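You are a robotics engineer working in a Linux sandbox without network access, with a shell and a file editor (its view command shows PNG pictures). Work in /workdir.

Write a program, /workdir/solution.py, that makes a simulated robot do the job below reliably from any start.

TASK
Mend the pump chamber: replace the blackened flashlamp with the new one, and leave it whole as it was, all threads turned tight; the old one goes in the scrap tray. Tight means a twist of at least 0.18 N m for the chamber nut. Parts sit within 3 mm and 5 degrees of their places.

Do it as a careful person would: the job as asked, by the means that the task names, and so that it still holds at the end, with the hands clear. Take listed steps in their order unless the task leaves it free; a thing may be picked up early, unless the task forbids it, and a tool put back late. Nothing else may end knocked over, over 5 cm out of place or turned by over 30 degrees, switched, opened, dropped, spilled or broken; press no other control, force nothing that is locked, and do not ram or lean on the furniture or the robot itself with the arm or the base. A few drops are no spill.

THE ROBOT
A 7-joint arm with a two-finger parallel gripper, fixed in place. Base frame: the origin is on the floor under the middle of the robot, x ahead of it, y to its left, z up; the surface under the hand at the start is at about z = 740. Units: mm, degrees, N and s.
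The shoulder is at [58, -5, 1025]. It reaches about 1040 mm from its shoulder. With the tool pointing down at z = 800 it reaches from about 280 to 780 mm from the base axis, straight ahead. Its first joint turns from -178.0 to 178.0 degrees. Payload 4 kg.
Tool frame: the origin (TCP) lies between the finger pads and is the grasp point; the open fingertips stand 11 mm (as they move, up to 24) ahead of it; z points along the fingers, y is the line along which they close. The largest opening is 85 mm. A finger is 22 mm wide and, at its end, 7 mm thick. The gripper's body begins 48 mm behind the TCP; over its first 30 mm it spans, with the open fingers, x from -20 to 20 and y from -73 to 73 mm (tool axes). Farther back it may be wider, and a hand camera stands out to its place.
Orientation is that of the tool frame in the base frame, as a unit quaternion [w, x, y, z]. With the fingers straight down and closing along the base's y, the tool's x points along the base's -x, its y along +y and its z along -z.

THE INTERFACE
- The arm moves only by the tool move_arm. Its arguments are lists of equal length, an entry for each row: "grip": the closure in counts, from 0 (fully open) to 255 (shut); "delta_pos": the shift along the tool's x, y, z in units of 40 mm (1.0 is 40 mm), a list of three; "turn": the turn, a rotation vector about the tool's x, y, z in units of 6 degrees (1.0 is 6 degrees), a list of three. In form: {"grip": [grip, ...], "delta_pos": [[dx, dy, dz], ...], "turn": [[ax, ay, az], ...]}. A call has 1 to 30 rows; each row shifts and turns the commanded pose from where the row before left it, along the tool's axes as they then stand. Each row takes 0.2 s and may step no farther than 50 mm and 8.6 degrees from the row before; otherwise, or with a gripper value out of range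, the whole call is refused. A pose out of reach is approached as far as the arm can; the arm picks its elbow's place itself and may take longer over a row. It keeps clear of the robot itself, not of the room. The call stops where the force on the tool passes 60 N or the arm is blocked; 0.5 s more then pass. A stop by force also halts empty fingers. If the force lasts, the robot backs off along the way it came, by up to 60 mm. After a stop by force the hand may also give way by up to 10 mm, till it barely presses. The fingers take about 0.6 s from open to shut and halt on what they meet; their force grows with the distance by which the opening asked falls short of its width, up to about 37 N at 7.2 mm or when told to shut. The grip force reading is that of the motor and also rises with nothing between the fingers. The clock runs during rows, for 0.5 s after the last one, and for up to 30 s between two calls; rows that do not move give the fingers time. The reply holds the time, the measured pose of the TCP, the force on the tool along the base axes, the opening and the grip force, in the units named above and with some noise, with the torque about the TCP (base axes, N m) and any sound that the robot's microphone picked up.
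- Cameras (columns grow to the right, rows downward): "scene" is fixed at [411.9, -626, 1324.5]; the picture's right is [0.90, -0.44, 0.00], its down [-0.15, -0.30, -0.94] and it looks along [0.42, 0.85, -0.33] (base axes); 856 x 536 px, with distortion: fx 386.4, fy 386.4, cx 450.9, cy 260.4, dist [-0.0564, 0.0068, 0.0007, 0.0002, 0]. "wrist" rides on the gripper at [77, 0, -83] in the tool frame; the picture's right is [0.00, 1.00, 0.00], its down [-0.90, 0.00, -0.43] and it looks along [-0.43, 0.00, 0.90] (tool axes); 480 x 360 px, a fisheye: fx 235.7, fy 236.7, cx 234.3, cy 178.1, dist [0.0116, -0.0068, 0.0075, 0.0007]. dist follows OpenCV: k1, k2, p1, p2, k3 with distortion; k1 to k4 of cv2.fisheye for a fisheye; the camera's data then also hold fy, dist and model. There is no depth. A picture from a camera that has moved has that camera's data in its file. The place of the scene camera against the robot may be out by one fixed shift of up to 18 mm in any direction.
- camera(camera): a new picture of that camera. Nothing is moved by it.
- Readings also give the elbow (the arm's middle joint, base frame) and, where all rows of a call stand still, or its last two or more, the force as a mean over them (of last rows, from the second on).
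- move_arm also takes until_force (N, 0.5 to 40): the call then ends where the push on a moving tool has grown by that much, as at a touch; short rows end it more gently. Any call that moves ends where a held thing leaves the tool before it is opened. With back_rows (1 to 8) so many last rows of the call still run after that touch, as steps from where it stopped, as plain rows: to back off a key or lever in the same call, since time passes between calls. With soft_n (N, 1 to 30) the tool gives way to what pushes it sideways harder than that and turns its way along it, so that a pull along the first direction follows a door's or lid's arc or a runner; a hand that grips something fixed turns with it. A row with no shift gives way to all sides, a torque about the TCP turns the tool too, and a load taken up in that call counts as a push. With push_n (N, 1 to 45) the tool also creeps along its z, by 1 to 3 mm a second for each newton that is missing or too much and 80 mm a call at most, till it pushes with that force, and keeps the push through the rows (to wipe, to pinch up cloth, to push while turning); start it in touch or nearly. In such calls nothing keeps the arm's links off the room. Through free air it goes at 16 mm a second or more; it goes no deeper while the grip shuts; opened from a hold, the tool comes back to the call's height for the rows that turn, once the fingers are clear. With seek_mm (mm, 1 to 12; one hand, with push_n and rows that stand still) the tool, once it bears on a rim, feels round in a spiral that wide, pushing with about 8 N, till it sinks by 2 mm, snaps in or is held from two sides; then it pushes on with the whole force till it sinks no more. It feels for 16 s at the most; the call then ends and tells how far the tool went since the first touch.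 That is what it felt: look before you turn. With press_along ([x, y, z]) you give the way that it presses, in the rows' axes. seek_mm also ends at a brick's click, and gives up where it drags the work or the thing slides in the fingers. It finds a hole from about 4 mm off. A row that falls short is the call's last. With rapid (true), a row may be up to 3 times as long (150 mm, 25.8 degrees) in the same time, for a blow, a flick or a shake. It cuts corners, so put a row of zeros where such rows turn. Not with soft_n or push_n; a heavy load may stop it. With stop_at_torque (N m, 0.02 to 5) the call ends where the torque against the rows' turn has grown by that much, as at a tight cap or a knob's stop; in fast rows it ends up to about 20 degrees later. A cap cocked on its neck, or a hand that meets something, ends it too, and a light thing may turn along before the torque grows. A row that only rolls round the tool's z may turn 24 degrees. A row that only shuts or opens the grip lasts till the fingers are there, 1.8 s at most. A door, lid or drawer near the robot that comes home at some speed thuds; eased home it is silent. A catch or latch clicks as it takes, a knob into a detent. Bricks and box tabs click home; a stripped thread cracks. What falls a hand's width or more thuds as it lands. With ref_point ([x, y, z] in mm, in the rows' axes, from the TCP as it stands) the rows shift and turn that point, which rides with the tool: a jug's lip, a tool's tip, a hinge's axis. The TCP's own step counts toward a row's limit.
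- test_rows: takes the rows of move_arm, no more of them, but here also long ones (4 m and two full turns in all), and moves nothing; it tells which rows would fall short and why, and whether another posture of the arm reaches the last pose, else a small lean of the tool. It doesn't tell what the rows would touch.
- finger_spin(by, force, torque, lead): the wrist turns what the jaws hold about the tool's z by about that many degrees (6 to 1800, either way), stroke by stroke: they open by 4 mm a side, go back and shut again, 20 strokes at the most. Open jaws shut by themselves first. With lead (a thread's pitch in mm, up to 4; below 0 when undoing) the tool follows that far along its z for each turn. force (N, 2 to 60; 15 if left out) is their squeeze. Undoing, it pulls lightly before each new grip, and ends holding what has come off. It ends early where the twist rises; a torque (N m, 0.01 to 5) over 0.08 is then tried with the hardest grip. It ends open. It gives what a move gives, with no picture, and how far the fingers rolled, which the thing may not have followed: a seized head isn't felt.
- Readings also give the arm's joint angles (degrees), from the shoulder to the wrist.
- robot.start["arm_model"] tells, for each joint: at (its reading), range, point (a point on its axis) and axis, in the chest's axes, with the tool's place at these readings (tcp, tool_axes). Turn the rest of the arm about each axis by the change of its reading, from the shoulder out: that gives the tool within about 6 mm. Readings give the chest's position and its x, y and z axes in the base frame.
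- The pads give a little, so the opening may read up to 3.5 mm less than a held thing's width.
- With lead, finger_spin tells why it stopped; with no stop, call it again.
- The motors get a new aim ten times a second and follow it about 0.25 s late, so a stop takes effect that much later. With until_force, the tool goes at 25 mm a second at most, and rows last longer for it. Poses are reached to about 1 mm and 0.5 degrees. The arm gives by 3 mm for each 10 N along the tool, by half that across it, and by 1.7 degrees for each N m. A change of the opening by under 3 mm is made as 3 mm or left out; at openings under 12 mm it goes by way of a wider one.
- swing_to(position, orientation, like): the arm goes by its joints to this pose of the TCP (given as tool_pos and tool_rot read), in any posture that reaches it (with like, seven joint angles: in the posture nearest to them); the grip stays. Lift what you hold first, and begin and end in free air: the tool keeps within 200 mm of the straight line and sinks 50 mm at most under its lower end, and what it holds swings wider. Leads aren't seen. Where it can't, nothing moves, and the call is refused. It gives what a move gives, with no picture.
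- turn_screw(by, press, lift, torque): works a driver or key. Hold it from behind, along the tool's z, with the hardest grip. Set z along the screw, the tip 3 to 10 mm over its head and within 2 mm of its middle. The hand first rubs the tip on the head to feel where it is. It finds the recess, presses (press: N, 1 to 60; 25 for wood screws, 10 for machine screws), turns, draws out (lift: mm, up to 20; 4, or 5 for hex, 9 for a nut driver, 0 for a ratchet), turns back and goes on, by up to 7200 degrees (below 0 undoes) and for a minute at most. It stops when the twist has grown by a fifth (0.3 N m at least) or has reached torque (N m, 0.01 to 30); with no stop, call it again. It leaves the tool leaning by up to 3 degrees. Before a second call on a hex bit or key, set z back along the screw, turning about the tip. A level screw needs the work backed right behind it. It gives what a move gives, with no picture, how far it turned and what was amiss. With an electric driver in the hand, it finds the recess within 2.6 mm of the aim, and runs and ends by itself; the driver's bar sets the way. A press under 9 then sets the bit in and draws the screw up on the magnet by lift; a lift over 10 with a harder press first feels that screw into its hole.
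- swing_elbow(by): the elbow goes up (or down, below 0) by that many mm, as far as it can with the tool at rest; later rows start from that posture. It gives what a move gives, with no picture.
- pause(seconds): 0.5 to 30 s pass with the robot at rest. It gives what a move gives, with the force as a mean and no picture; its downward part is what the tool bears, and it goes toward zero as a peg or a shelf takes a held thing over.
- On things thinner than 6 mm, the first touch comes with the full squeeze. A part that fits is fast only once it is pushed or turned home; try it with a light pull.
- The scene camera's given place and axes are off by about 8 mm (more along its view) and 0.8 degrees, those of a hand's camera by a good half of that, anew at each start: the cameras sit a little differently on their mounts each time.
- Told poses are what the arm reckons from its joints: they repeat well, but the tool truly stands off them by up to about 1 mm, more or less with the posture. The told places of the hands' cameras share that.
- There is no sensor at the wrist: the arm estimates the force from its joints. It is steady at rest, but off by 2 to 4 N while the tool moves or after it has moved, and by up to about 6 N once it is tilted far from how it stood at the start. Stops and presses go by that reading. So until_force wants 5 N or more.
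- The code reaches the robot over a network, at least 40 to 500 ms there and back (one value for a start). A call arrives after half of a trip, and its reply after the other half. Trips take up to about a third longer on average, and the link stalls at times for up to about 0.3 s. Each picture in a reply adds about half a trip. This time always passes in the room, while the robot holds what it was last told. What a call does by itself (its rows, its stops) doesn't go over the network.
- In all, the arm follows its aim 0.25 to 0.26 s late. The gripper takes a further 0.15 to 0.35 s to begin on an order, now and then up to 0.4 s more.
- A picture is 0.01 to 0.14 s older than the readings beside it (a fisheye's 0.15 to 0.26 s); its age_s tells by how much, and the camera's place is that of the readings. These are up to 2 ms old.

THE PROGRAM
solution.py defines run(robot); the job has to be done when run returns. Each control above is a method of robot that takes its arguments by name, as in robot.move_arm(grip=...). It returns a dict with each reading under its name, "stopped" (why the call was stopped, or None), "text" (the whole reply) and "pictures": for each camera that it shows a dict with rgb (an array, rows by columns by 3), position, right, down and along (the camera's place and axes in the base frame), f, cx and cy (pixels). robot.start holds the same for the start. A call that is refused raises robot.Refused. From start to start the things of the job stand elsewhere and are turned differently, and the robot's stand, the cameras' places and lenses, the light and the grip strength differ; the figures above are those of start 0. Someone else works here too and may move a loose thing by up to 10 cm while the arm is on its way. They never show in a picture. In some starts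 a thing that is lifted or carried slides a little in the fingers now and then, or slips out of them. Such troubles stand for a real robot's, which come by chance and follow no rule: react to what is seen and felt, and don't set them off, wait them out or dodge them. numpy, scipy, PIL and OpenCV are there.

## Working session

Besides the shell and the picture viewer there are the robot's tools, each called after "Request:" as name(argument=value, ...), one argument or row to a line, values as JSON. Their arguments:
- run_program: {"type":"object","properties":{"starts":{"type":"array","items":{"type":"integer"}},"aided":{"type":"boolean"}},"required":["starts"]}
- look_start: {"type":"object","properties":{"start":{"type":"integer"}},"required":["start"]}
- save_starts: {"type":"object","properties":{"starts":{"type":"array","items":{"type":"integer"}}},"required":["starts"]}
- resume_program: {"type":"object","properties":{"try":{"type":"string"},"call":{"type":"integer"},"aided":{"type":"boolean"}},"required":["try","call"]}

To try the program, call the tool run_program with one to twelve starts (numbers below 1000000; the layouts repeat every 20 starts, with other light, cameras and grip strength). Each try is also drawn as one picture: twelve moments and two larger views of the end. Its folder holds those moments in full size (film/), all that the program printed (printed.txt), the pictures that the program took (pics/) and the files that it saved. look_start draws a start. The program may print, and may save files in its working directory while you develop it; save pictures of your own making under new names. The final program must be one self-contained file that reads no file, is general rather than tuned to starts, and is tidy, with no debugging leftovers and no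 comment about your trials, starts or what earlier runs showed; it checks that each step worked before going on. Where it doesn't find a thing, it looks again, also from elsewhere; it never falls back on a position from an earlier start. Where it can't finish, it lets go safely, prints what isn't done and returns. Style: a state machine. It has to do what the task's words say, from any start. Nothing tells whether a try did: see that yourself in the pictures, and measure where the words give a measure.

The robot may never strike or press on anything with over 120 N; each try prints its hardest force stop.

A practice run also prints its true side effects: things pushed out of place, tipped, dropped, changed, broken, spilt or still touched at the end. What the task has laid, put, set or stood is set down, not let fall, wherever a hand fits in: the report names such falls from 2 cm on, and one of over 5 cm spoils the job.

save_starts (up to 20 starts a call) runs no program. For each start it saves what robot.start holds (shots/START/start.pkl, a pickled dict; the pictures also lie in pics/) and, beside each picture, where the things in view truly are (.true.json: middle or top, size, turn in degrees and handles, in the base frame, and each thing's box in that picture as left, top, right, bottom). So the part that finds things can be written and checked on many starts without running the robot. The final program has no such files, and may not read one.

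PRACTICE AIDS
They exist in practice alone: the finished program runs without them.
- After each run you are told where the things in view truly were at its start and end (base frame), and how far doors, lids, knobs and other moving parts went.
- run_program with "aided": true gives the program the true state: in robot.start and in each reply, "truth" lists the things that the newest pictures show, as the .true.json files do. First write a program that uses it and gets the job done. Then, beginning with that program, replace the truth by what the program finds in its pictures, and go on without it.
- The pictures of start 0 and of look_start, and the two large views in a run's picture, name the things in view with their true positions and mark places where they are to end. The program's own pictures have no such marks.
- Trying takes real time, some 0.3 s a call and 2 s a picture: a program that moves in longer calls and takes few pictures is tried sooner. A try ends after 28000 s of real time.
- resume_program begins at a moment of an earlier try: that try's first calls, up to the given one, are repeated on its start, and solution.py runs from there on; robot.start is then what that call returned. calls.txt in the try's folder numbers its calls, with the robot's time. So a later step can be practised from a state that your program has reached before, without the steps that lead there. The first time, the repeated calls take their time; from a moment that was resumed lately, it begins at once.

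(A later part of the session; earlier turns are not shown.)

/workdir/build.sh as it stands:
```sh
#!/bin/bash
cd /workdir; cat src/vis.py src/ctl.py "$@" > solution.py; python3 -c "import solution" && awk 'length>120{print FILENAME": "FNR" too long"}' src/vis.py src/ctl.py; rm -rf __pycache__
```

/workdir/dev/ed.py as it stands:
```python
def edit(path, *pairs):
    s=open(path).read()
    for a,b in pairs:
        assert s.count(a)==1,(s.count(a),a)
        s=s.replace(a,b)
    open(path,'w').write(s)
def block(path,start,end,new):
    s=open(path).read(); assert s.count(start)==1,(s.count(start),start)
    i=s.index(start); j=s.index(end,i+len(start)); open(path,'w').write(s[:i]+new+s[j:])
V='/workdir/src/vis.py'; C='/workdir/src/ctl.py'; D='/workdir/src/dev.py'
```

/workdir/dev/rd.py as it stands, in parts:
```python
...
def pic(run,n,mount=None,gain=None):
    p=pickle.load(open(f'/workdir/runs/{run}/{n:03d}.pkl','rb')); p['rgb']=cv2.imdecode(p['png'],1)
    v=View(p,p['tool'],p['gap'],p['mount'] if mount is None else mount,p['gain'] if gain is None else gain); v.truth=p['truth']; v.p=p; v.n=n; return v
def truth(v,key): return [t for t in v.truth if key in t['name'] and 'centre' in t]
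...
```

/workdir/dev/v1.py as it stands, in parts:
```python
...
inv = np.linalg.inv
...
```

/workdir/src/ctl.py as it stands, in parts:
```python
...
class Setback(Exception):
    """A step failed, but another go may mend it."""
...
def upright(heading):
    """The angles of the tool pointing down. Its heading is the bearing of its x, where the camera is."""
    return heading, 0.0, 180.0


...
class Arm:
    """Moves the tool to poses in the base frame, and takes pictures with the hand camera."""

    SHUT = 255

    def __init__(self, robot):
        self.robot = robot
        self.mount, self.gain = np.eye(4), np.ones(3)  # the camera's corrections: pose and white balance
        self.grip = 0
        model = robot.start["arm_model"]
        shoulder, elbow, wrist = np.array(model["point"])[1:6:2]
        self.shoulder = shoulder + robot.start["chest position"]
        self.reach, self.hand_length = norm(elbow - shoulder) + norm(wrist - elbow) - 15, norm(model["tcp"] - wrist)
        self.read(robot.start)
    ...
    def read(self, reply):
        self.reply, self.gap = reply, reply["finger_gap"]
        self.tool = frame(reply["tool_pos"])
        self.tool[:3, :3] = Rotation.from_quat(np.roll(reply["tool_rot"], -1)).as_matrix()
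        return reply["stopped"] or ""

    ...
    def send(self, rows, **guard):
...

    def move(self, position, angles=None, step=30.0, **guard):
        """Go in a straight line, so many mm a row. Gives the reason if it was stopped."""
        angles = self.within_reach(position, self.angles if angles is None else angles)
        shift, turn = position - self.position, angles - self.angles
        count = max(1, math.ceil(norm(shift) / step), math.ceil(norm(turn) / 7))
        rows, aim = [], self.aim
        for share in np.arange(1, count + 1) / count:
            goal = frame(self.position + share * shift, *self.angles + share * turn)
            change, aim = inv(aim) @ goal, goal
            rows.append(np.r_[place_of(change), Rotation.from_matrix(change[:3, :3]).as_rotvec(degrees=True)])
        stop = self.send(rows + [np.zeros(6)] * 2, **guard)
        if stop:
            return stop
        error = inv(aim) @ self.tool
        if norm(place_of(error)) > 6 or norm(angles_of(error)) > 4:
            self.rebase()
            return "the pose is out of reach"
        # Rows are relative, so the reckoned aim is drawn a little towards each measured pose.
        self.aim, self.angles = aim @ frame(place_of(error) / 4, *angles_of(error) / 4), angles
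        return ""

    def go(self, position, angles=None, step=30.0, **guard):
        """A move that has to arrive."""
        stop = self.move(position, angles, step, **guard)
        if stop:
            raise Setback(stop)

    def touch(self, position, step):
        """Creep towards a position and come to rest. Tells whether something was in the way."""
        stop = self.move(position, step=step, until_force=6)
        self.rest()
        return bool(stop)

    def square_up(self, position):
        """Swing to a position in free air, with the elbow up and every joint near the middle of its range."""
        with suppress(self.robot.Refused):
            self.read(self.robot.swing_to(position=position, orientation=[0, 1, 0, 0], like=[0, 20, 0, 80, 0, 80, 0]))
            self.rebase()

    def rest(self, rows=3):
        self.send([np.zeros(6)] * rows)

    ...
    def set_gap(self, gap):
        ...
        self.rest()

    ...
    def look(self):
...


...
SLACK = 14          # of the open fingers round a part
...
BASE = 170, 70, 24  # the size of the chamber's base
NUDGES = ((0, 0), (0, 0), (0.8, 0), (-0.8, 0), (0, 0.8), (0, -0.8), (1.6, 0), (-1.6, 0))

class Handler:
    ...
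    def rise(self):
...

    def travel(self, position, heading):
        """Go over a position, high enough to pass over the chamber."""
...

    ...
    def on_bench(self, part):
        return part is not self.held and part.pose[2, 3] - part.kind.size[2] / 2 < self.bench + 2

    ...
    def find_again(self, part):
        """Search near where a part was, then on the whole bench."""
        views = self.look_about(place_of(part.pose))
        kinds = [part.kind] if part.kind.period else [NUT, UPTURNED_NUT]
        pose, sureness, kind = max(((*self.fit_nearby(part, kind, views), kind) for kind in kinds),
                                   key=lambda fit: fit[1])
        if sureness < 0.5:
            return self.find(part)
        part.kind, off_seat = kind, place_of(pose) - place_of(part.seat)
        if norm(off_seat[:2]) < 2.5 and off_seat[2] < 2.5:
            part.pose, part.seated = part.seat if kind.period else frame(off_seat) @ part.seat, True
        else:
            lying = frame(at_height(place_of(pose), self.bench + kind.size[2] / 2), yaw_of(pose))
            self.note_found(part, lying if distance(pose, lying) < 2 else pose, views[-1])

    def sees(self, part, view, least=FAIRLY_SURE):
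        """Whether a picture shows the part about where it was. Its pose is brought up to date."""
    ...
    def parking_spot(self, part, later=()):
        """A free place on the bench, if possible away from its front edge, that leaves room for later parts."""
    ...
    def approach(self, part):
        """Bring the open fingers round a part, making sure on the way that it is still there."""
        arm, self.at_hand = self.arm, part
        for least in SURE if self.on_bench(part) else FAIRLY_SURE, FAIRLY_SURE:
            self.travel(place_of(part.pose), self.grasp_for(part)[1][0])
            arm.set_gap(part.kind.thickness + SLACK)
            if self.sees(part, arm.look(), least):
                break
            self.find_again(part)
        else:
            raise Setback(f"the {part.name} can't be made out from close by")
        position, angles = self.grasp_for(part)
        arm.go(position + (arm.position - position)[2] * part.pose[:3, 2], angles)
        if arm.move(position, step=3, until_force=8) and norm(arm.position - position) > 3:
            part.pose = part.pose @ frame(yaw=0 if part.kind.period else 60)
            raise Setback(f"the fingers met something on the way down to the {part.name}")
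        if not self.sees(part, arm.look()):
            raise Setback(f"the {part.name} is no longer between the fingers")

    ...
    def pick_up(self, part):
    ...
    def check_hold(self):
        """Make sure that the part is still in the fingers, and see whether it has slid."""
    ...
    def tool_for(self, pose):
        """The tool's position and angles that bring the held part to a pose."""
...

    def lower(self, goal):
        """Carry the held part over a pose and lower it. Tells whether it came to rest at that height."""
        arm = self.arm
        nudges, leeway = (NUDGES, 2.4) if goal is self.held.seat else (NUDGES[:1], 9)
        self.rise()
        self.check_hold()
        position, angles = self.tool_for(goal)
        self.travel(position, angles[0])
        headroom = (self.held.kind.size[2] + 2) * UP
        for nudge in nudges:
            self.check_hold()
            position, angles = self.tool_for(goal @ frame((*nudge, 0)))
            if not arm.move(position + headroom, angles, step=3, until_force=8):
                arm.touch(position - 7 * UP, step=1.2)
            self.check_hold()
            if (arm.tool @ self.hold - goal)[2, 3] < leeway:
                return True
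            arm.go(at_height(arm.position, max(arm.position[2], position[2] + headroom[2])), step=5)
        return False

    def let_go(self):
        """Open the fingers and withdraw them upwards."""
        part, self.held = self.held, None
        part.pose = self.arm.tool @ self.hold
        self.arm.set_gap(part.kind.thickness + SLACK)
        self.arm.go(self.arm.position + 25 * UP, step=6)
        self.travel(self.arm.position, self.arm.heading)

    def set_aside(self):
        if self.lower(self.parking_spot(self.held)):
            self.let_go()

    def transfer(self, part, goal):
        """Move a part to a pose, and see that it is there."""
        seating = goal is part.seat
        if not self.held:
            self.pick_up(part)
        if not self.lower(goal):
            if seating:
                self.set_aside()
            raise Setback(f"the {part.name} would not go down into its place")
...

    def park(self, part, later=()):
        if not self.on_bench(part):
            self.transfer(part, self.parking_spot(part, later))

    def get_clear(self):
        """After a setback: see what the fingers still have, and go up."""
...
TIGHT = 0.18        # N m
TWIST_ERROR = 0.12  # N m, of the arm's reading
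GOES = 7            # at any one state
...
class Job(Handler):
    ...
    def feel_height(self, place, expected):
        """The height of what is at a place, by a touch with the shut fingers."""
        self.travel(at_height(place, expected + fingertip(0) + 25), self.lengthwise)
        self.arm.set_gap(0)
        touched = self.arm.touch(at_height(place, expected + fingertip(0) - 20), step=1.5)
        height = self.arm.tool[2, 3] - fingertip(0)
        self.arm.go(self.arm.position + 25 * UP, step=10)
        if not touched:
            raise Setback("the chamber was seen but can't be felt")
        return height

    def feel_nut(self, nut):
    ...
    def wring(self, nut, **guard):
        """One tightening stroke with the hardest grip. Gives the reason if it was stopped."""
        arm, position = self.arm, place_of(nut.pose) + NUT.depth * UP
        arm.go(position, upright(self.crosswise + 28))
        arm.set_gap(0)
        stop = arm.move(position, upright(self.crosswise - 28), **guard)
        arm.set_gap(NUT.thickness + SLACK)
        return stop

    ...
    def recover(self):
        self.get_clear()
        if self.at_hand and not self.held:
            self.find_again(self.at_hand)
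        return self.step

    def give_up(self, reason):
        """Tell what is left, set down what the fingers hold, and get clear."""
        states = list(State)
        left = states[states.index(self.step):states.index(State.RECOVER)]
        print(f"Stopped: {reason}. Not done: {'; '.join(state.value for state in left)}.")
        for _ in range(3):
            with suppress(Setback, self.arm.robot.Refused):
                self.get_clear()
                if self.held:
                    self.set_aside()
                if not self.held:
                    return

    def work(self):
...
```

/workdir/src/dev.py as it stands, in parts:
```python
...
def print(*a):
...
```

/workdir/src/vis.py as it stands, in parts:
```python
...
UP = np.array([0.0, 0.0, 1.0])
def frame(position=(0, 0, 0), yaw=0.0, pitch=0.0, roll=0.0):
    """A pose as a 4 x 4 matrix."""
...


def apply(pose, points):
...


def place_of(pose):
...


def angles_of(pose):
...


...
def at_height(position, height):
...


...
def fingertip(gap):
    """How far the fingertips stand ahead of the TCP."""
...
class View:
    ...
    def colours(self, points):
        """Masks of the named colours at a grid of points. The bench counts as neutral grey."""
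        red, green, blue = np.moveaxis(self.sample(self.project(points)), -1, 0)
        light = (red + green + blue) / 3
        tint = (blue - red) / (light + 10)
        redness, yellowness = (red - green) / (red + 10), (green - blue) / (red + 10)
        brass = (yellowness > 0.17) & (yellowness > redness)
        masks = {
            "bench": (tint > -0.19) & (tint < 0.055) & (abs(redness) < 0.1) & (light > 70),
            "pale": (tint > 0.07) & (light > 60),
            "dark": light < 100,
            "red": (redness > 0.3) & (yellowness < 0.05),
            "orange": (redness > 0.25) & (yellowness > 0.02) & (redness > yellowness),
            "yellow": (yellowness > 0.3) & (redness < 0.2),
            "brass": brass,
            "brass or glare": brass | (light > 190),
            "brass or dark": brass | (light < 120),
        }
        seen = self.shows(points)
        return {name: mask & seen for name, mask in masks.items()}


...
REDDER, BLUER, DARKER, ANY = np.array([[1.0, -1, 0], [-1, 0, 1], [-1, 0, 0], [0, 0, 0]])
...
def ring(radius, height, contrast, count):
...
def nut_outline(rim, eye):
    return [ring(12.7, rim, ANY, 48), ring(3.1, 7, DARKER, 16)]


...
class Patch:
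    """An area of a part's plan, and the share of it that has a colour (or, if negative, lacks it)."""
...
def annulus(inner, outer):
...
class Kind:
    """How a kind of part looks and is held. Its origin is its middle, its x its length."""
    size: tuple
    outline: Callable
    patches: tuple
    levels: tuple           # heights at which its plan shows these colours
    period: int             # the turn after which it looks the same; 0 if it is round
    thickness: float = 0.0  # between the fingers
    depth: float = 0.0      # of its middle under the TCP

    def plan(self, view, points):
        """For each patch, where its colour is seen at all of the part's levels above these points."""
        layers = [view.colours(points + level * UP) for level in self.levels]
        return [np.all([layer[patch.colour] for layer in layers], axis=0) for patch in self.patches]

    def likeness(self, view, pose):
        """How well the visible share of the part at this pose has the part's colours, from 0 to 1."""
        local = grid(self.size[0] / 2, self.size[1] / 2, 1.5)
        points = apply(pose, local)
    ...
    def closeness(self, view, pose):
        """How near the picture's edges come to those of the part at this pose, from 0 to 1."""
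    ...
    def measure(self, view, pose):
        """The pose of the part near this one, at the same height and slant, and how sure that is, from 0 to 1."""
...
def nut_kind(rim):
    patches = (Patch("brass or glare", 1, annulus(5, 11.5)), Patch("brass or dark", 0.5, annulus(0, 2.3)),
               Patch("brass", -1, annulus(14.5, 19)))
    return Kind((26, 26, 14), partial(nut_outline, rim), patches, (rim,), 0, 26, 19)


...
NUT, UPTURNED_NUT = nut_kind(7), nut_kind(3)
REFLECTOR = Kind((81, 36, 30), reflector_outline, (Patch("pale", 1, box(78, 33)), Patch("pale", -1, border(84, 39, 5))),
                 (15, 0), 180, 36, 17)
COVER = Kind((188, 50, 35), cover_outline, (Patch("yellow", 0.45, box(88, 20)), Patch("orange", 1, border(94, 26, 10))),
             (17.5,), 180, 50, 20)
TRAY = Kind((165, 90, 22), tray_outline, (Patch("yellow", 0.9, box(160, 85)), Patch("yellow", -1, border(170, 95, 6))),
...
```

```bash
cd /workdir/dev && python3 - <<'E'
from ed import *
edit(V,
('''            "brass or dark": brass | (light < 120),
''','''            "washed out": ~brass & (light > 120),
'''),
('Patch("brass or dark", 0.5, annulus(0, 2.3))','Patch("washed out", -0.5, annulus(0, 2.3))'),
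('''    return [ring(12.7, rim, ANY, 48), ring(3.1, 7, DARKER, 16)]
''','''    """The rim's upper edge, what shows of its lower edge, and the hole."""
    lower = ring(12.7, rim - 9, ANY, 48)
    return [ring(12.7, rim, ANY, 48), lower[lower[:, 6:9] @ eye < -0.3 * norm(eye)], ring(3.1, 7, DARKER, 16)]
'''),
('''    depth: float = 0.0      # of its middle under the TCP
''','''    depth: float = 0.0      # of its middle under the TCP
    leeway: float = 3.0     # by which the fingers may stop short of that
'''),
("(15, 0), 180, 36, 17)","(15, 0), 180, 36, 17, 17)"),("(17.5,), 180, 50, 20)","(17.5,), 180, 50, 20, 10)"))
edit(C,
('''        # Rows are relative, so the reckoned aim is drawn a little towards each measured pose.
        self.aim, self.angles = aim @ frame(place_of(error) / 4, *angles_of(error) / 4), angles
''','''        # Rows are relative, so the reckoned aim is drawn towards each measured pose: a little, if it is near.
        pull = 0.25 if norm(place_of(error)) < 2 else 1.0
        self.aim, self.angles = aim @ frame(pull * place_of(error), *pull * angles_of(error)), angles
'''),
('''    def square_up(self''','''    def rub(self, way):
        """Press down lightly and go to and fro, so that what is held drops into a close fit."""
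        middle = self.position - 1.5 * UP
        for side in 1.5, -1.5, 0:
            self.move(middle + side * way, step=0.4)

    def wring(self, degrees, **guard):
        """Shut the fingers hard and roll clockwise in one call, so that a twist counts from the open hand."""
        self.grip = self.SHUT
        return self.move(self.position, upright(self.heading - degrees), wait=5, **guard)

    def square_up(self'''),
('''    def move(self, position, angles=None, step=30.0, **guard):
        """Go in a straight line, so many mm a row. Gives the reason if it was stopped."""''',
'''    def move(self, position, angles=None, step=30.0, wait=0, **guard):
        """Wait for some rows, then go in a straight line, so many mm a row. Gives the reason if it was stopped."""'''),
("stop = self.send(rows + [np.zeros(6)] * 2, **guard)","stop = self.send([self.STILL] * wait + rows + [self.STILL] * 2, **guard)"),
("self.send([np.zeros(6)] * rows)","self.send([self.STILL] * rows)"),
("    SHUT = 255\n","    SHUT = 255\n    STILL = (0, 0, 0, 0, 0, 0)\n"),
("(0.8, 0), (-0.8, 0), (0, 0.8), (0, -0.8), (1.6, 0), (-1.6, 0))","(1, 0), (-1, 0), (0, 1), (0, -1), (2, 0), (-2, 0))"),
("norm(arm.position - position) > 3:","norm(arm.position - position) > part.kind.leeway:"),
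("if sureness < 0.5:","if sureness < 0.55:"),
('''        arm, position = self.arm, place_of(nut.pose) + NUT.depth * UP
        arm.go(position, upright(self.crosswise + 28))
        arm.set_gap(0)
        stop = arm.move(position, upright(self.crosswise - 28), **guard)
        arm.set_gap(NUT.thickness + SLACK)
''','''        self.arm.go(place_of(nut.pose) + NUT.depth * UP, upright(self.crosswise + 28))
        stop = self.arm.wring(56, **guard)
        self.arm.set_gap(NUT.thickness + SLACK)
'''),
("TWIST_ERROR = 0.12  #","TWIST_ERROR = 0.1   #"),
('''        touched = self.arm.touch(at_height(place, expected + fingertip(0) - 20), step=1.5)
        height = self.arm.tool[2, 3] - fingertip(0)
        self.arm.go(self.arm.position + 25 * UP, step=10)
        if not touched:
            raise Setback("the chamber was seen but can't be felt")
        return height
''','''        heights = []
        for lift in 4, 25:
            if not self.arm.touch(at_height(place, expected + fingertip(0) - 20)):
                raise Setback("the chamber was seen but can't be felt")
            heights.append(self.arm.tool[2, 3] - fingertip(0))
            self.arm.go(self.arm.position + lift * UP, step=10)
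        return min(heights)
'''),
("by a touch with the shut fingers","by two touches with the shut fingers"),
("def touch(self, position, step):","def touch(self, position):"),("self.move(position, step=step, until_force=6)","self.move(position, step=1.2, until_force=6)"),
('''        self.get_clear()
        if self.at_hand and not self.held:
''','''        self.get_clear()
        if self.held:
            self.put_back()
        if self.at_hand:
'''),
('''                if self.held:
                    self.set_aside()
                if not self.held:
                    return
''','''                if self.held:
                    self.put_back()
                return
'''),
)
block(C,'    def lower(self, goal):','    def park(','''    def lower(self, goal):
        """Carry the held part over a pose and lower it. Tells whether it came to rest at that height."""
        def is_down():
            self.check_hold()
            return (arm.tool @ self.hold - goal)[2, 3] < (2.4 if seating else 9)

        arm, seating = self.arm, goal is self.held.seat
        self.rise()
        self.check_hold()
        position, angles = self.tool_for(goal)
        self.travel(position, angles[0])
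        headroom = (self.held.kind.size[2] + 2) * UP
        for nudge in NUDGES if seating else NUDGES[:1]:
            self.check_hold()
            position, angles = self.tool_for(goal @ frame((*nudge, 0)))
            bottom = position - 14 * UP
            touched = arm.move(position + headroom, angles, step=3, until_force=8) or arm.touch(bottom)
            if seating and not is_down():
                arm.rub(goal[:3, 1])
                touched = arm.touch(bottom)
            if touched and is_down():
                return True
            arm.go(at_height(arm.position, max(arm.position[2] + 3, position[2] + headroom[2])), step=5)
        return False

    def let_go(self):
        """Open the fingers and withdraw them upwards."""
        part, self.held = self.held, None
        part.pose = self.arm.tool @ self.hold
        self.arm.set_gap(part.kind.thickness + SLACK)
        self.arm.go(self.arm.position + 25 * UP, step=6)
        self.travel(self.arm.position, self.arm.heading)

    def put_back(self):
        """Set the held part down where it was taken from, or else on a free place."""
        if not (self.lower(self.held.pose) or self.lower(self.parking_spot(self.held))):
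            raise Setback(f"the {self.held.name} can't be set down")
        self.let_go()

    def transfer(self, part, goal):
        """Move a part to a pose, and see that it is there."""
        if not self.held:
            self.pick_up(part)
        if not self.lower(goal):
            raise Setback(f"the {part.name} would not go down into its place")
        self.let_go()
        part.pose, part.seated = goal, goal is part.seat
        if not self.sees(part, self.arm.look()):
            raise Setback(f"the {part.name} doesn't lie where it was put")
        self.at_hand = None

''')
edit(C,("return part is not self.held and part.pose[2, 3]","return part.pose[2, 3]"))
E
cd .. && ./build.sh && cat > dev/t18.py <<'E'
# nut: slide detector and measuring, with and without the lower rim
from rd import *
import vis, collections
def old(eye): return [ring(12.7, 7, ANY, 48), ring(3.1, 7, DARKER, 16)]
def mk(d,r=12.7,merge=False):
    def f(eye):
        lo=ring(r,7-d,ANY,48); lo=lo[lo[:,6:9]@eye<-0.3*norm(eye)]
        return [np.vstack([ring(12.7,7,ANY,48),lo]),ring(3.1,7,DARKER,16)] if merge else [ring(12.7,7,ANY,48),lo,ring(3.1,7,DARKER,16)]
    return f
from dataclasses import replace
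K={'old':replace(NUT,outline=old),'8':replace(NUT,outline=mk(8)),'9':replace(NUT,outline=mk(9)),'10':replace(NUT,outline=mk(10)),'9m':replace(NUT,outline=mk(9,merge=True)),'10m':replace(NUT,outline=mk(10,merge=True))}
H=collections.defaultdict(list); M=collections.defaultdict(list)
for f in sorted(glob.glob('../runs/0[23][037]_*/log.txt')):
    r=f.split('/')[2]
    if r<'023': continue
    L=open(f).read()
    for n in re.findall(r'hold nut #(\d+)',L):
        v=pic(r,int(n)); T=truth(v,'nut')
        if not T: continue
        t=min(T,key=lambda t:norm(t['centre']-place_of(v.tool))); loc=apply(inv(v.tool),t['centre'])
        if t['tilt']>20 or norm(loc[:2])>4: continue
        h0=v.p['hold'].copy(); h0[2,3]=loc[2]; s=np.arange(-8,12.5,.5)
        for k,kind in K.items():
            sc=np.array([kind.closeness(v,v.tool@frame(x*UP)@h0) for x in s]); near=abs(s)<=1.5
            H[k].append((sc[near].max()-sc[abs(s)>2.5].max(), s[near][sc[near].argmax()], sc[near].max()))
    for st,n in re.findall(r'sees \w+ nut (\w+) #(\d+) True',L)[::2]:
        v=pic(r,int(n)); T=truth(v,'nut')
        if not T: continue
        t=min(T,key=lambda t:norm(t['centre']-place_of(v.tool)))
        if t['tilt']>20: continue
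        for k,kind in K.items():
            P=frame(t['centre']+(0,0,v.p['chamber'][2,3]-740)); p,q=kind.measure(v,P@frame((1.5,-1.5,0))); M[k,st].append((q,norm((p-P)[:2,3])))
for k in H: a=np.array(H[k]); print('held',k,len(a),'margin',np.sort(a[:,0])[:6],np.median(a[:,0]),'bias',a[:,1].mean().round(2),'score',np.median(a[:,2]))
for k in sorted(M): a=np.array(M[k]); print('meas',k,len(a),'q',np.sort(a[:,0])[:5],np.median(a[:,0]).round(2),'err',a[:,1].mean().round(2),a[:,1].max().round(2))
E
cd dev && python3 t18.py
```

```text
Traceback (most recent call last):
  File "/workdir/dev/t18.py", line 32, in <module>
    P=frame(t['centre']+(0,0,v.p['chamber'][2,3]-740)); p,q=kind.measure(v,P@frame((1.5,-1.5,0))); M[k,st].append((q,norm((p-P)[:2,3])))
            ~~~~~~~~~~~^~~~~~~~~~~~~~~~~~~~~~~~~~~~~~
TypeError: can only concatenate list (not "tuple") to list
```

```bash
cd /workdir && ls && wc -l src/*.py && cat build.sh && cat src/vis.py
```

```text
build.sh
dev
log.txt
pics
runs
shots
solution.py
src
start0
v
   780 src/ctl.py
   590 src/ctl_v1.py
   720 src/ctl_v2.py
    55 src/dev.py
    27 src/drop.py
    33 src/exp1.py
    27 src/exp2.py
    14 src/twist.py
   393 src/vis.py
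   386 src/vis_v2.py
  3025 total
#!/bin/bash
cd /workdir; cat src/vis.py src/ctl.py "$@" > solution.py; python3 -c "import solution" && awk 'length>120{print FILENAME": "FNR" too long"}' src/vis.py src/ctl.py; rm -rf __pycache__
"""Replace the blackened flashlamp of a pump chamber.

The hand camera is calibrated on the chamber's cover. Each part is found by its colours, measured
by its edges, watched while it is carried, and lowered till it touches. Units: mm, degrees, N.
"""
import math
from collections import Counter
from contextlib import suppress
from dataclasses import dataclass
from enum import Enum
from functools import partial
from typing import Callable

import cv2
import numpy as np
from numpy.linalg import inv, norm
from scipy.ndimage import gaussian_filter1d
from scipy.optimize import least_squares
from scipy.spatial.transform import Rotation

# ---------------------------------------------------------------------------------- geometry

UP = np.array([0.0, 0.0, 1.0])


def frame(position=(0, 0, 0), yaw=0.0, pitch=0.0, roll=0.0):
    """A pose as a 4 x 4 matrix."""
    pose = np.eye(4)
    pose[:3, :3] = Rotation.from_euler("ZYX", [yaw, pitch, roll], degrees=True).as_matrix()
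    pose[:3, 3] = position
    return pose


def apply(pose, points):
    return np.asarray(points, float) @ pose[:3, :3].T + pose[:3, 3]


def place_of(pose):
    return pose[:3, 3].copy()


def angles_of(pose):
    return Rotation.from_matrix(pose[:3, :3]).as_euler("ZYX", degrees=True)


def yaw_of(pose):
    return math.degrees(math.atan2(pose[1, 0], pose[0, 0]))


def distance(pose, other):
    return norm(place_of(pose) - place_of(other))


def at_height(position, height):
    return np.array([position[0], position[1], height])


def nearest(angle, to, period=360):
    """The angle, give or take whole periods, that is nearest to another."""
    return to + (angle - to + period / 2) % period - period / 2


def grid(half_length, half_width, step):
    """Points in the plane z = 0, with x along the columns and y along the rows."""
    x, y = (step * np.arange(-math.ceil(half / step), math.ceil(half / step) + 1) for half in (half_length, half_width))
    return np.stack([*np.meshgrid(x, y), np.zeros((len(y), len(x)))], axis=-1)


def fingertip(gap):
    """How far the fingertips stand ahead of the TCP."""
    return float(np.interp(gap, [26, 34, 50, 70, 85], [24, 23.3, 21, 16.5, 11]))


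# ---------------------------------------------------------------------------------- pictures

class View:
    """A picture of the hand camera, with the pose and the opening of the hand that took it."""

    def __init__(self, picture, tool, gap, mount, gain):
        self.rgb = (picture["rgb"] * gain).astype(np.float32)
        self.focal = np.array([picture["f"], picture["fy"]])
        self.centre = np.array([picture["cx"], picture["cy"]])
        self.dist = np.asarray(picture["dist"], float)
        self.told = np.eye(4)
        self.told[:3] = np.column_stack([picture[key] for key in ("right", "down", "along", "position")])
        self.tool, self.gap = tool, gap
        self.camera = self.told @ mount

    @property
    def eye(self):
        return self.camera[:3, 3]

    def project(self, points):
        local = (points - self.eye) @ self.camera[:3, :3]
        off_axis = np.maximum(np.hypot(local[..., 0], local[..., 1]), 1e-9)
        angle = np.arctan2(off_axis, local[..., 2])
        radius = angle * np.polyval([*self.dist[::-1], 1.0], angle ** 2)
        return local[..., :2] * (radius / off_axis)[..., None] * self.focal + self.centre

    def shows(self, points):
        """Which points are inside the picture and not behind the gripper."""
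        pixels = self.project(points)
        inside = ((pixels > 4) & (pixels < np.array(self.rgb.shape[1::-1]) - 5)).all(-1)
        inside &= norm((pixels - self.centre) / self.focal, axis=-1) < 1.05
        local, eye = apply(inv(self.tool), points), apply(inv(self.tool), self.eye)
        ray = (local - eye) / np.maximum(eye[0] - local[..., :1], 1e-6)
        front, back = eye + ray * (eye[0] - 12), eye + ray * (eye[0] - np.maximum(local[..., :1], -12))
        beside = np.maximum(abs(front[..., 1]), abs(back[..., 1])) > self.gap / 2 - 1.5
        finger = (front[..., 2] < fingertip(self.gap) + 4) & (abs(front[..., 1]) < self.gap / 2 + 16)
        hidden = beside & (finger | (front[..., 2] < -12)) | (front[..., 2] < -41)
        return inside & ~(hidden & (local[..., 0] < 12))

    def sample(self, pixels):
        columns, rows = np.moveaxis(pixels.astype(np.float32), -1, 0)
        return cv2.remap(self.rgb, columns, rows, cv2.INTER_LINEAR, borderMode=cv2.BORDER_REPLICATE)

    def colours(self, points):
        """Masks of the named colours at a grid of points. The bench counts as neutral grey."""
        red, green, blue = np.moveaxis(self.sample(self.project(points)), -1, 0)
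        light = (red + green + blue) / 3
        tint = (blue - red) / (light + 10)
        redness, yellowness = (red - green) / (red + 10), (green - blue) / (red + 10)
        brass = (yellowness > 0.17) & (yellowness > redness)
        masks = {
            "bench": (tint > -0.19) & (tint < 0.055) & (abs(redness) < 0.1) & (light > 70),
            "pale": (tint > 0.07) & (light > 60),
            "dark": light < 100,
            "red": (redness > 0.3) & (yellowness < 0.05),
            "orange": (redness > 0.25) & (yellowness > 0.02) & (redness > yellowness),
            "yellow": (yellowness > 0.3) & (redness < 0.2),
            "brass": brass,
            "brass or glare": brass | (light > 190),
            "washed out": ~brass & (light > 120),
        }
        seen = self.shows(points)
        return {name: mask & seen for name, mask in masks.items()}


# ---------------------------------------------------------------------------------- edges

# The mix of red, green and blue that is higher on the inner side of an edge.
REDDER, BLUER, DARKER, ANY = np.array([[1.0, -1, 0], [-1, 0, 1], [-1, 0, 0], [0, 0, 0]])


def edge(points, tangents, inward, contrast):
    """Edge samples as rows: place, direction, the way to the inner side, and contrast."""
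    return np.hstack(np.broadcast_arrays(points, tangents, inward, contrast))


def line(start, end, inward, contrast, step):
    start, span = np.array(start, float), np.subtract(end, start)
    tangent = span / norm(span)
    places = np.linspace(1.5, norm(span) - 1.5, int(norm(span) / step))
    return edge(start + places[:, None] * tangent, tangent, np.array(inward, float), contrast)


def ring(radius, height, contrast, count):
    angles = np.linspace(0, 2 * math.pi, count, endpoint=False)
    spokes = np.column_stack([np.cos(angles), np.sin(angles), 0 * angles])
    return edge(radius * spokes + height * UP, np.cross(UP, spokes), -spokes, contrast)


def rectangle(length, width, height, contrast):
    """The two ends, then the two long sides."""
    x, y = length / 2, width / 2
    ends = [line((s * x, -y, height), (s * x, y, height), (-s, 0, 0), contrast, 1.5) for s in (1, -1)]
    return ends + [line((-x, s * y, height), (x, s * y, height), (0, -s, 0), contrast, 3.0) for s in (1, -1)]


def facing(sides, eye, towards):
    """Those sides of a block whose walls face the eye, or those whose walls don't."""
    return [side for side in sides if ((eye - side[0, :3]) @ side[0, 6:9] < 0) == towards]


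def cover_outline(eye):
    return rectangle(89.9, 21.9, 17.5, -REDDER) + facing(rectangle(187.6, 49.6, 17.5, REDDER), eye, False)


def nut_outline(rim, eye):
    """The rim's upper edge, what shows of its lower edge, and the hole."""
    lower = ring(12.7, rim - 9, ANY, 48)
    return [ring(12.7, rim, ANY, 48), lower[lower[:, 6:9] @ eye < -0.3 * norm(eye)], ring(3.1, 7, DARKER, 16)]


def reflector_outline(eye):
    """An upturned channel: at its near end the underside of the roof stands out."""
    contrast = BLUER - 0.4 * DARKER
    near = rectangle(80.6, 24, 11, contrast)[:2] + rectangle(80.6, 35.6, -15, contrast)[2:]
    return facing(rectangle(80.6, 35.4, 14.2, contrast), eye, False) + facing(near, eye, True)


def tray_outline(eye):
    return facing(rectangle(165, 90, 11, -BLUER), eye, False)


def lamp_outline(glass, eye):
    """The red cap is at +x."""
    axis = np.array([1.0, 0.0, 0.0])
    bearing, away = math.atan2(eye[2], eye[1]), max(math.hypot(eye[1], eye[2]), 7.0)

    def spokes(angles):
        return np.stack([0 * angles, np.cos(bearing + angles), np.sin(bearing + angles)], axis=-1)

    def arc(x, radius, inward, contrast, behind=False):
        rim = spokes(math.pi * behind + np.linspace(-0.9, 0.9, 9))
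        return edge(x * axis + radius * rim, np.cross(axis, rim), inward * axis, contrast)

    edges = [arc(60.5, 5.9, -1, REDDER, eye[0] > 61), arc(42.1, 6 if eye[0] > 42 else 4.8, 1, REDDER),
             arc(-60.5, 5.8, 1, BLUER)]
    for start, end, radius, contrast, step in (42, 60.5, 5.8, REDDER, 2), (-42, 42, 4.35, glass, 4):
        for spoke in spokes(math.acos(radius / away) * np.array([1, -1])):
            edges.append(line(start * axis + radius * spoke, end * axis + radius * spoke, -spoke, contrast, step))
    return edges


@dataclass
class Matches:
    """Edge points of a model and the steps found for them in a picture."""
    view: View
    points: np.ndarray
    pixels: np.ndarray
    normals: np.ndarray
    shares: np.ndarray  # of the visible outline, in which each edge counts alike

    def misfit(self, pose):
        return ((self.view.project(apply(pose, self.points)) - self.pixels) * self.normals).sum(1)

    def confirmed(self, pose):
        return self.shares[abs(self.misfit(pose)) < 1.0].sum()


def match_edges(view, pose, outline, reach):
    """Search across each visible edge sample, so many pixels either way, for its step."""
    edges = outline(apply(inv(pose), view.eye))
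    points, tangents, inward, contrast = np.hsplit(np.vstack(edges), 4)
    pixels = view.project(apply(pose, points))
    along = view.project(apply(pose, points + 0.1 * tangents)) - pixels
    along /= norm(along, axis=1, keepdims=True) + 1e-12
    normals = along[:, ::-1] * [1, -1]
    normals[((view.project(apply(pose, points + 0.1 * inward)) - pixels) * normals).sum(1) < 0] *= -1

    shifts = np.arange(-reach - 3, reach + 3.1, 0.5)
    across = pixels[:, None] + shifts[:, None] * normals[:, None]
    profile = sum(view.sample(across + k * along[:, None]) for k in (-1, 0, 1)) / 3
    slope = 2 * gaussian_filter1d(profile, 1.6, axis=1, order=1)
    strength = np.where(contrast.any(1)[:, None], np.einsum("nsc,nc->ns", slope, contrast), norm(slope, axis=2) / 2)
    left, middle, right, shifts = strength[:, :-2], strength[:, 1:-1], strength[:, 2:], shifts[1:-1]
    peaks = (middle > left) & (middle >= right) & (abs(shifts) <= reach) & (middle > 2.5)
    best = np.argmax(peaks * np.sqrt(abs(middle)) * np.exp(-0.7 * (shifts / reach) ** 2), axis=1)
    left, middle, right, found = (values[np.arange(len(best)), best] for values in (left, middle, right, peaks))
    shift = shifts[best] + 0.25 * (right - left) / np.maximum(2 * middle - left - right, 1e-6)

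    seen = view.shows(apply(pose, points))
    owner = np.repeat(np.arange(len(edges)), [len(samples) for samples in edges])
    shares = seen / np.maximum(np.bincount(owner, seen), 8)[owner]
    shares /= max(shares.sum(), 1.9)
    found &= seen
    return Matches(view, points[found], (pixels + shift[:, None] * normals)[found], normals[found], shares[found])


def fit_pose(views, outline, pose, doubt, reaches=(8, 4, 2.5, 2.5)):
    """Refine a pose, given the doubt in its own x, y, z, yaw, pitch and roll.

    Gives the pose and the share of the outline that the pictures confirm.
    """
    doubt = np.array(doubt, float)
    free = np.flatnonzero(doubt)

    def moved(values):
        step = np.zeros(6)
        step[free] = values
        return pose @ frame(step[:3], *step[3:])

    def errors(values, matches):
        trial = moved(values)
        return np.concatenate([found.misfit(trial) for found in matches] + [values / doubt[free]])

    values, matches = np.zeros(len(free)), []
    for reach in reaches:
        matches = [match_edges(view, moved(values), outline, reach) for view in views]
        values = least_squares(errors, values, args=(matches,), loss="cauchy", f_scale=reach / 5, max_nfev=15).x
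    return moved(values), np.mean([found.confirmed(moved(values)) for found in matches])


# ---------------------------------------------------------------------------------- parts

@dataclass
class Patch:
    """An area of a part's plan, and the share of it that has a colour (or, if negative, lacks it)."""
    colour: str
    share: float
    area: Callable

    def agreement(self, share):
        return np.minimum(share / self.share if self.share > 0 else (share - 1) / self.share, 1.0)


def box(length, width, x_middle=0.0):
    return lambda x, y: (abs(x - x_middle) <= length / 2) & (abs(y) <= width / 2)


def border(length, width, breadth):
    return lambda x, y: box(length + 2 * breadth, width + 2 * breadth)(x, y) & ~box(length, width)(x, y)


def annulus(inner, outer):
    return lambda x, y: (np.hypot(x, y) >= inner) & (np.hypot(x, y) <= outer)


@dataclass
class Kind:
    """How a kind of part looks and is held. Its origin is its middle, its x its length."""
    size: tuple
    outline: Callable
    patches: tuple
    levels: tuple           # heights at which its plan shows these colours
    period: int             # the turn after which it looks the same; 0 if it is round
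    thickness: float = 0.0  # between the fingers
    depth: float = 0.0      # of its middle under the TCP
    leeway: float = 3.0     # by which the fingers may stop short of that

    def plan(self, view, points):
        """For each patch, where its colour is seen at all of the part's levels above these points."""
        layers = [view.colours(points + level * UP) for level in self.levels]
        return [np.all([layer[patch.colour] for layer in layers], axis=0) for patch in self.patches]

    def likeness(self, view, pose):
        """How well the visible share of the part at this pose has the part's colours, from 0 to 1."""
        local = grid(self.size[0] / 2, self.size[1] / 2, 1.5)
        points = apply(pose, local)
        seen = np.all([view.shows(points + level * UP) for level in self.levels], axis=0)
        areas = [seen & patch.area(local[..., 0], local[..., 1]) for patch in self.patches]
        return min((patch.agreement(mask[area].mean()) for patch, mask, area
                    in zip(self.patches, self.plan(view, points), areas) if patch.share > 0 and area.any()), default=0)

    def closeness(self, view, pose):
        """How near the picture's edges come to those of the part at this pose, from 0 to 1."""
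        found = match_edges(view, pose, self.outline, 3)
        return found.shares @ np.exp(-(found.misfit(pose) / 1.3) ** 2)

    def candidates(self, view, middle, radius, step=1.5):
        """Level poses round a point at which the picture has the part's colours, the best first."""
        points = grid(radius + self.size[0] / 2, radius + self.size[0] / 2, step) + middle
        masks = [mask.astype(np.float32) for mask in self.plan(view, points)]
        reach = math.hypot(*self.size[:2]) / 2 + 10
        best, best_yaw = np.zeros(points.shape[:2]), np.zeros(points.shape[:2])
        for yaw in range(0, max(self.period, 1), 4):
            x, y, _ = np.moveaxis(apply(frame(yaw=-yaw), grid(reach, reach, step)), -1, 0)
            score = 1.0
            for patch, mask in zip(self.patches, masks):
                kernel = patch.area(x, y).astype(np.float32)
                score = score * patch.agreement(cv2.filter2D(mask, -1, kernel / kernel.sum()))
            best_yaw[score > best] = yaw
            best = np.maximum(best, score)
        best[norm(points - middle, axis=-1) > radius] = 0
        for _ in range(6):
            peak = np.unravel_index(np.argmax(best), best.shape)
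            if best[peak] < 0.3:
                return
            yield frame(points[peak], best_yaw[peak]), best[peak]
            best[norm(points - points[peak], axis=-1) < 20] = 0

    def measure(self, view, pose):
        """The pose of the part near this one, at the same height and slant, and how sure that is, from 0 to 1."""
        pose, confirmed = fit_pose([view], self.outline, pose, (5, 5, 0, 5 * bool(self.period), 0, 0))
        return pose, min(confirmed, self.likeness(view, pose))

    def triangulate(self, views, pose):
        """The same from several pictures, which also tell the height and the slant."""
        doubt = (8, 8, 8, 5 * bool(self.period), 8, 8 * (self.period < 360))
        pose, confirmed = fit_pose(views, self.outline, pose, doubt)
        return pose, min(confirmed, np.mean([self.likeness(view, pose) for view in views]))


def lamp_kind(glass, contrast):
    patches = (Patch("red", 1, box(15, 8, 52)), Patch(glass, 1, box(80, 5)), Patch(glass, -1, border(130, 17, 5)))
    return Kind((122, 12, 12), partial(lamp_outline, contrast), patches, (0,), 360, 9.5, 19.5)


def nut_kind(rim):
    patches = (Patch("brass or glare", 1, annulus(5, 11.5)), Patch("washed out", -0.5, annulus(0, 2.3)),
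               Patch("brass", -1, annulus(14.5, 19)))
    return Kind((26, 26, 14), partial(nut_outline, rim), patches, (rim,), 0, 26, 19)


NEW_LAMP, OLD_LAMP = lamp_kind("pale", BLUER), lamp_kind("dark", DARKER)
NUT, UPTURNED_NUT = nut_kind(7), nut_kind(3)
REFLECTOR = Kind((81, 36, 30), reflector_outline, (Patch("pale", 1, box(78, 33)), Patch("pale", -1, border(84, 39, 5))),
                 (15, 0), 180, 36, 17, 17)
COVER = Kind((188, 50, 35), cover_outline, (Patch("yellow", 0.45, box(88, 20)), Patch("orange", 1, border(94, 26, 10))),
             (17.5,), 180, 50, 20, 10)
TRAY = Kind((165, 90, 22), tray_outline, (Patch("yellow", 0.9, box(160, 85)), Patch("yellow", -1, border(170, 95, 6))),
            (11, 0), 180)
```

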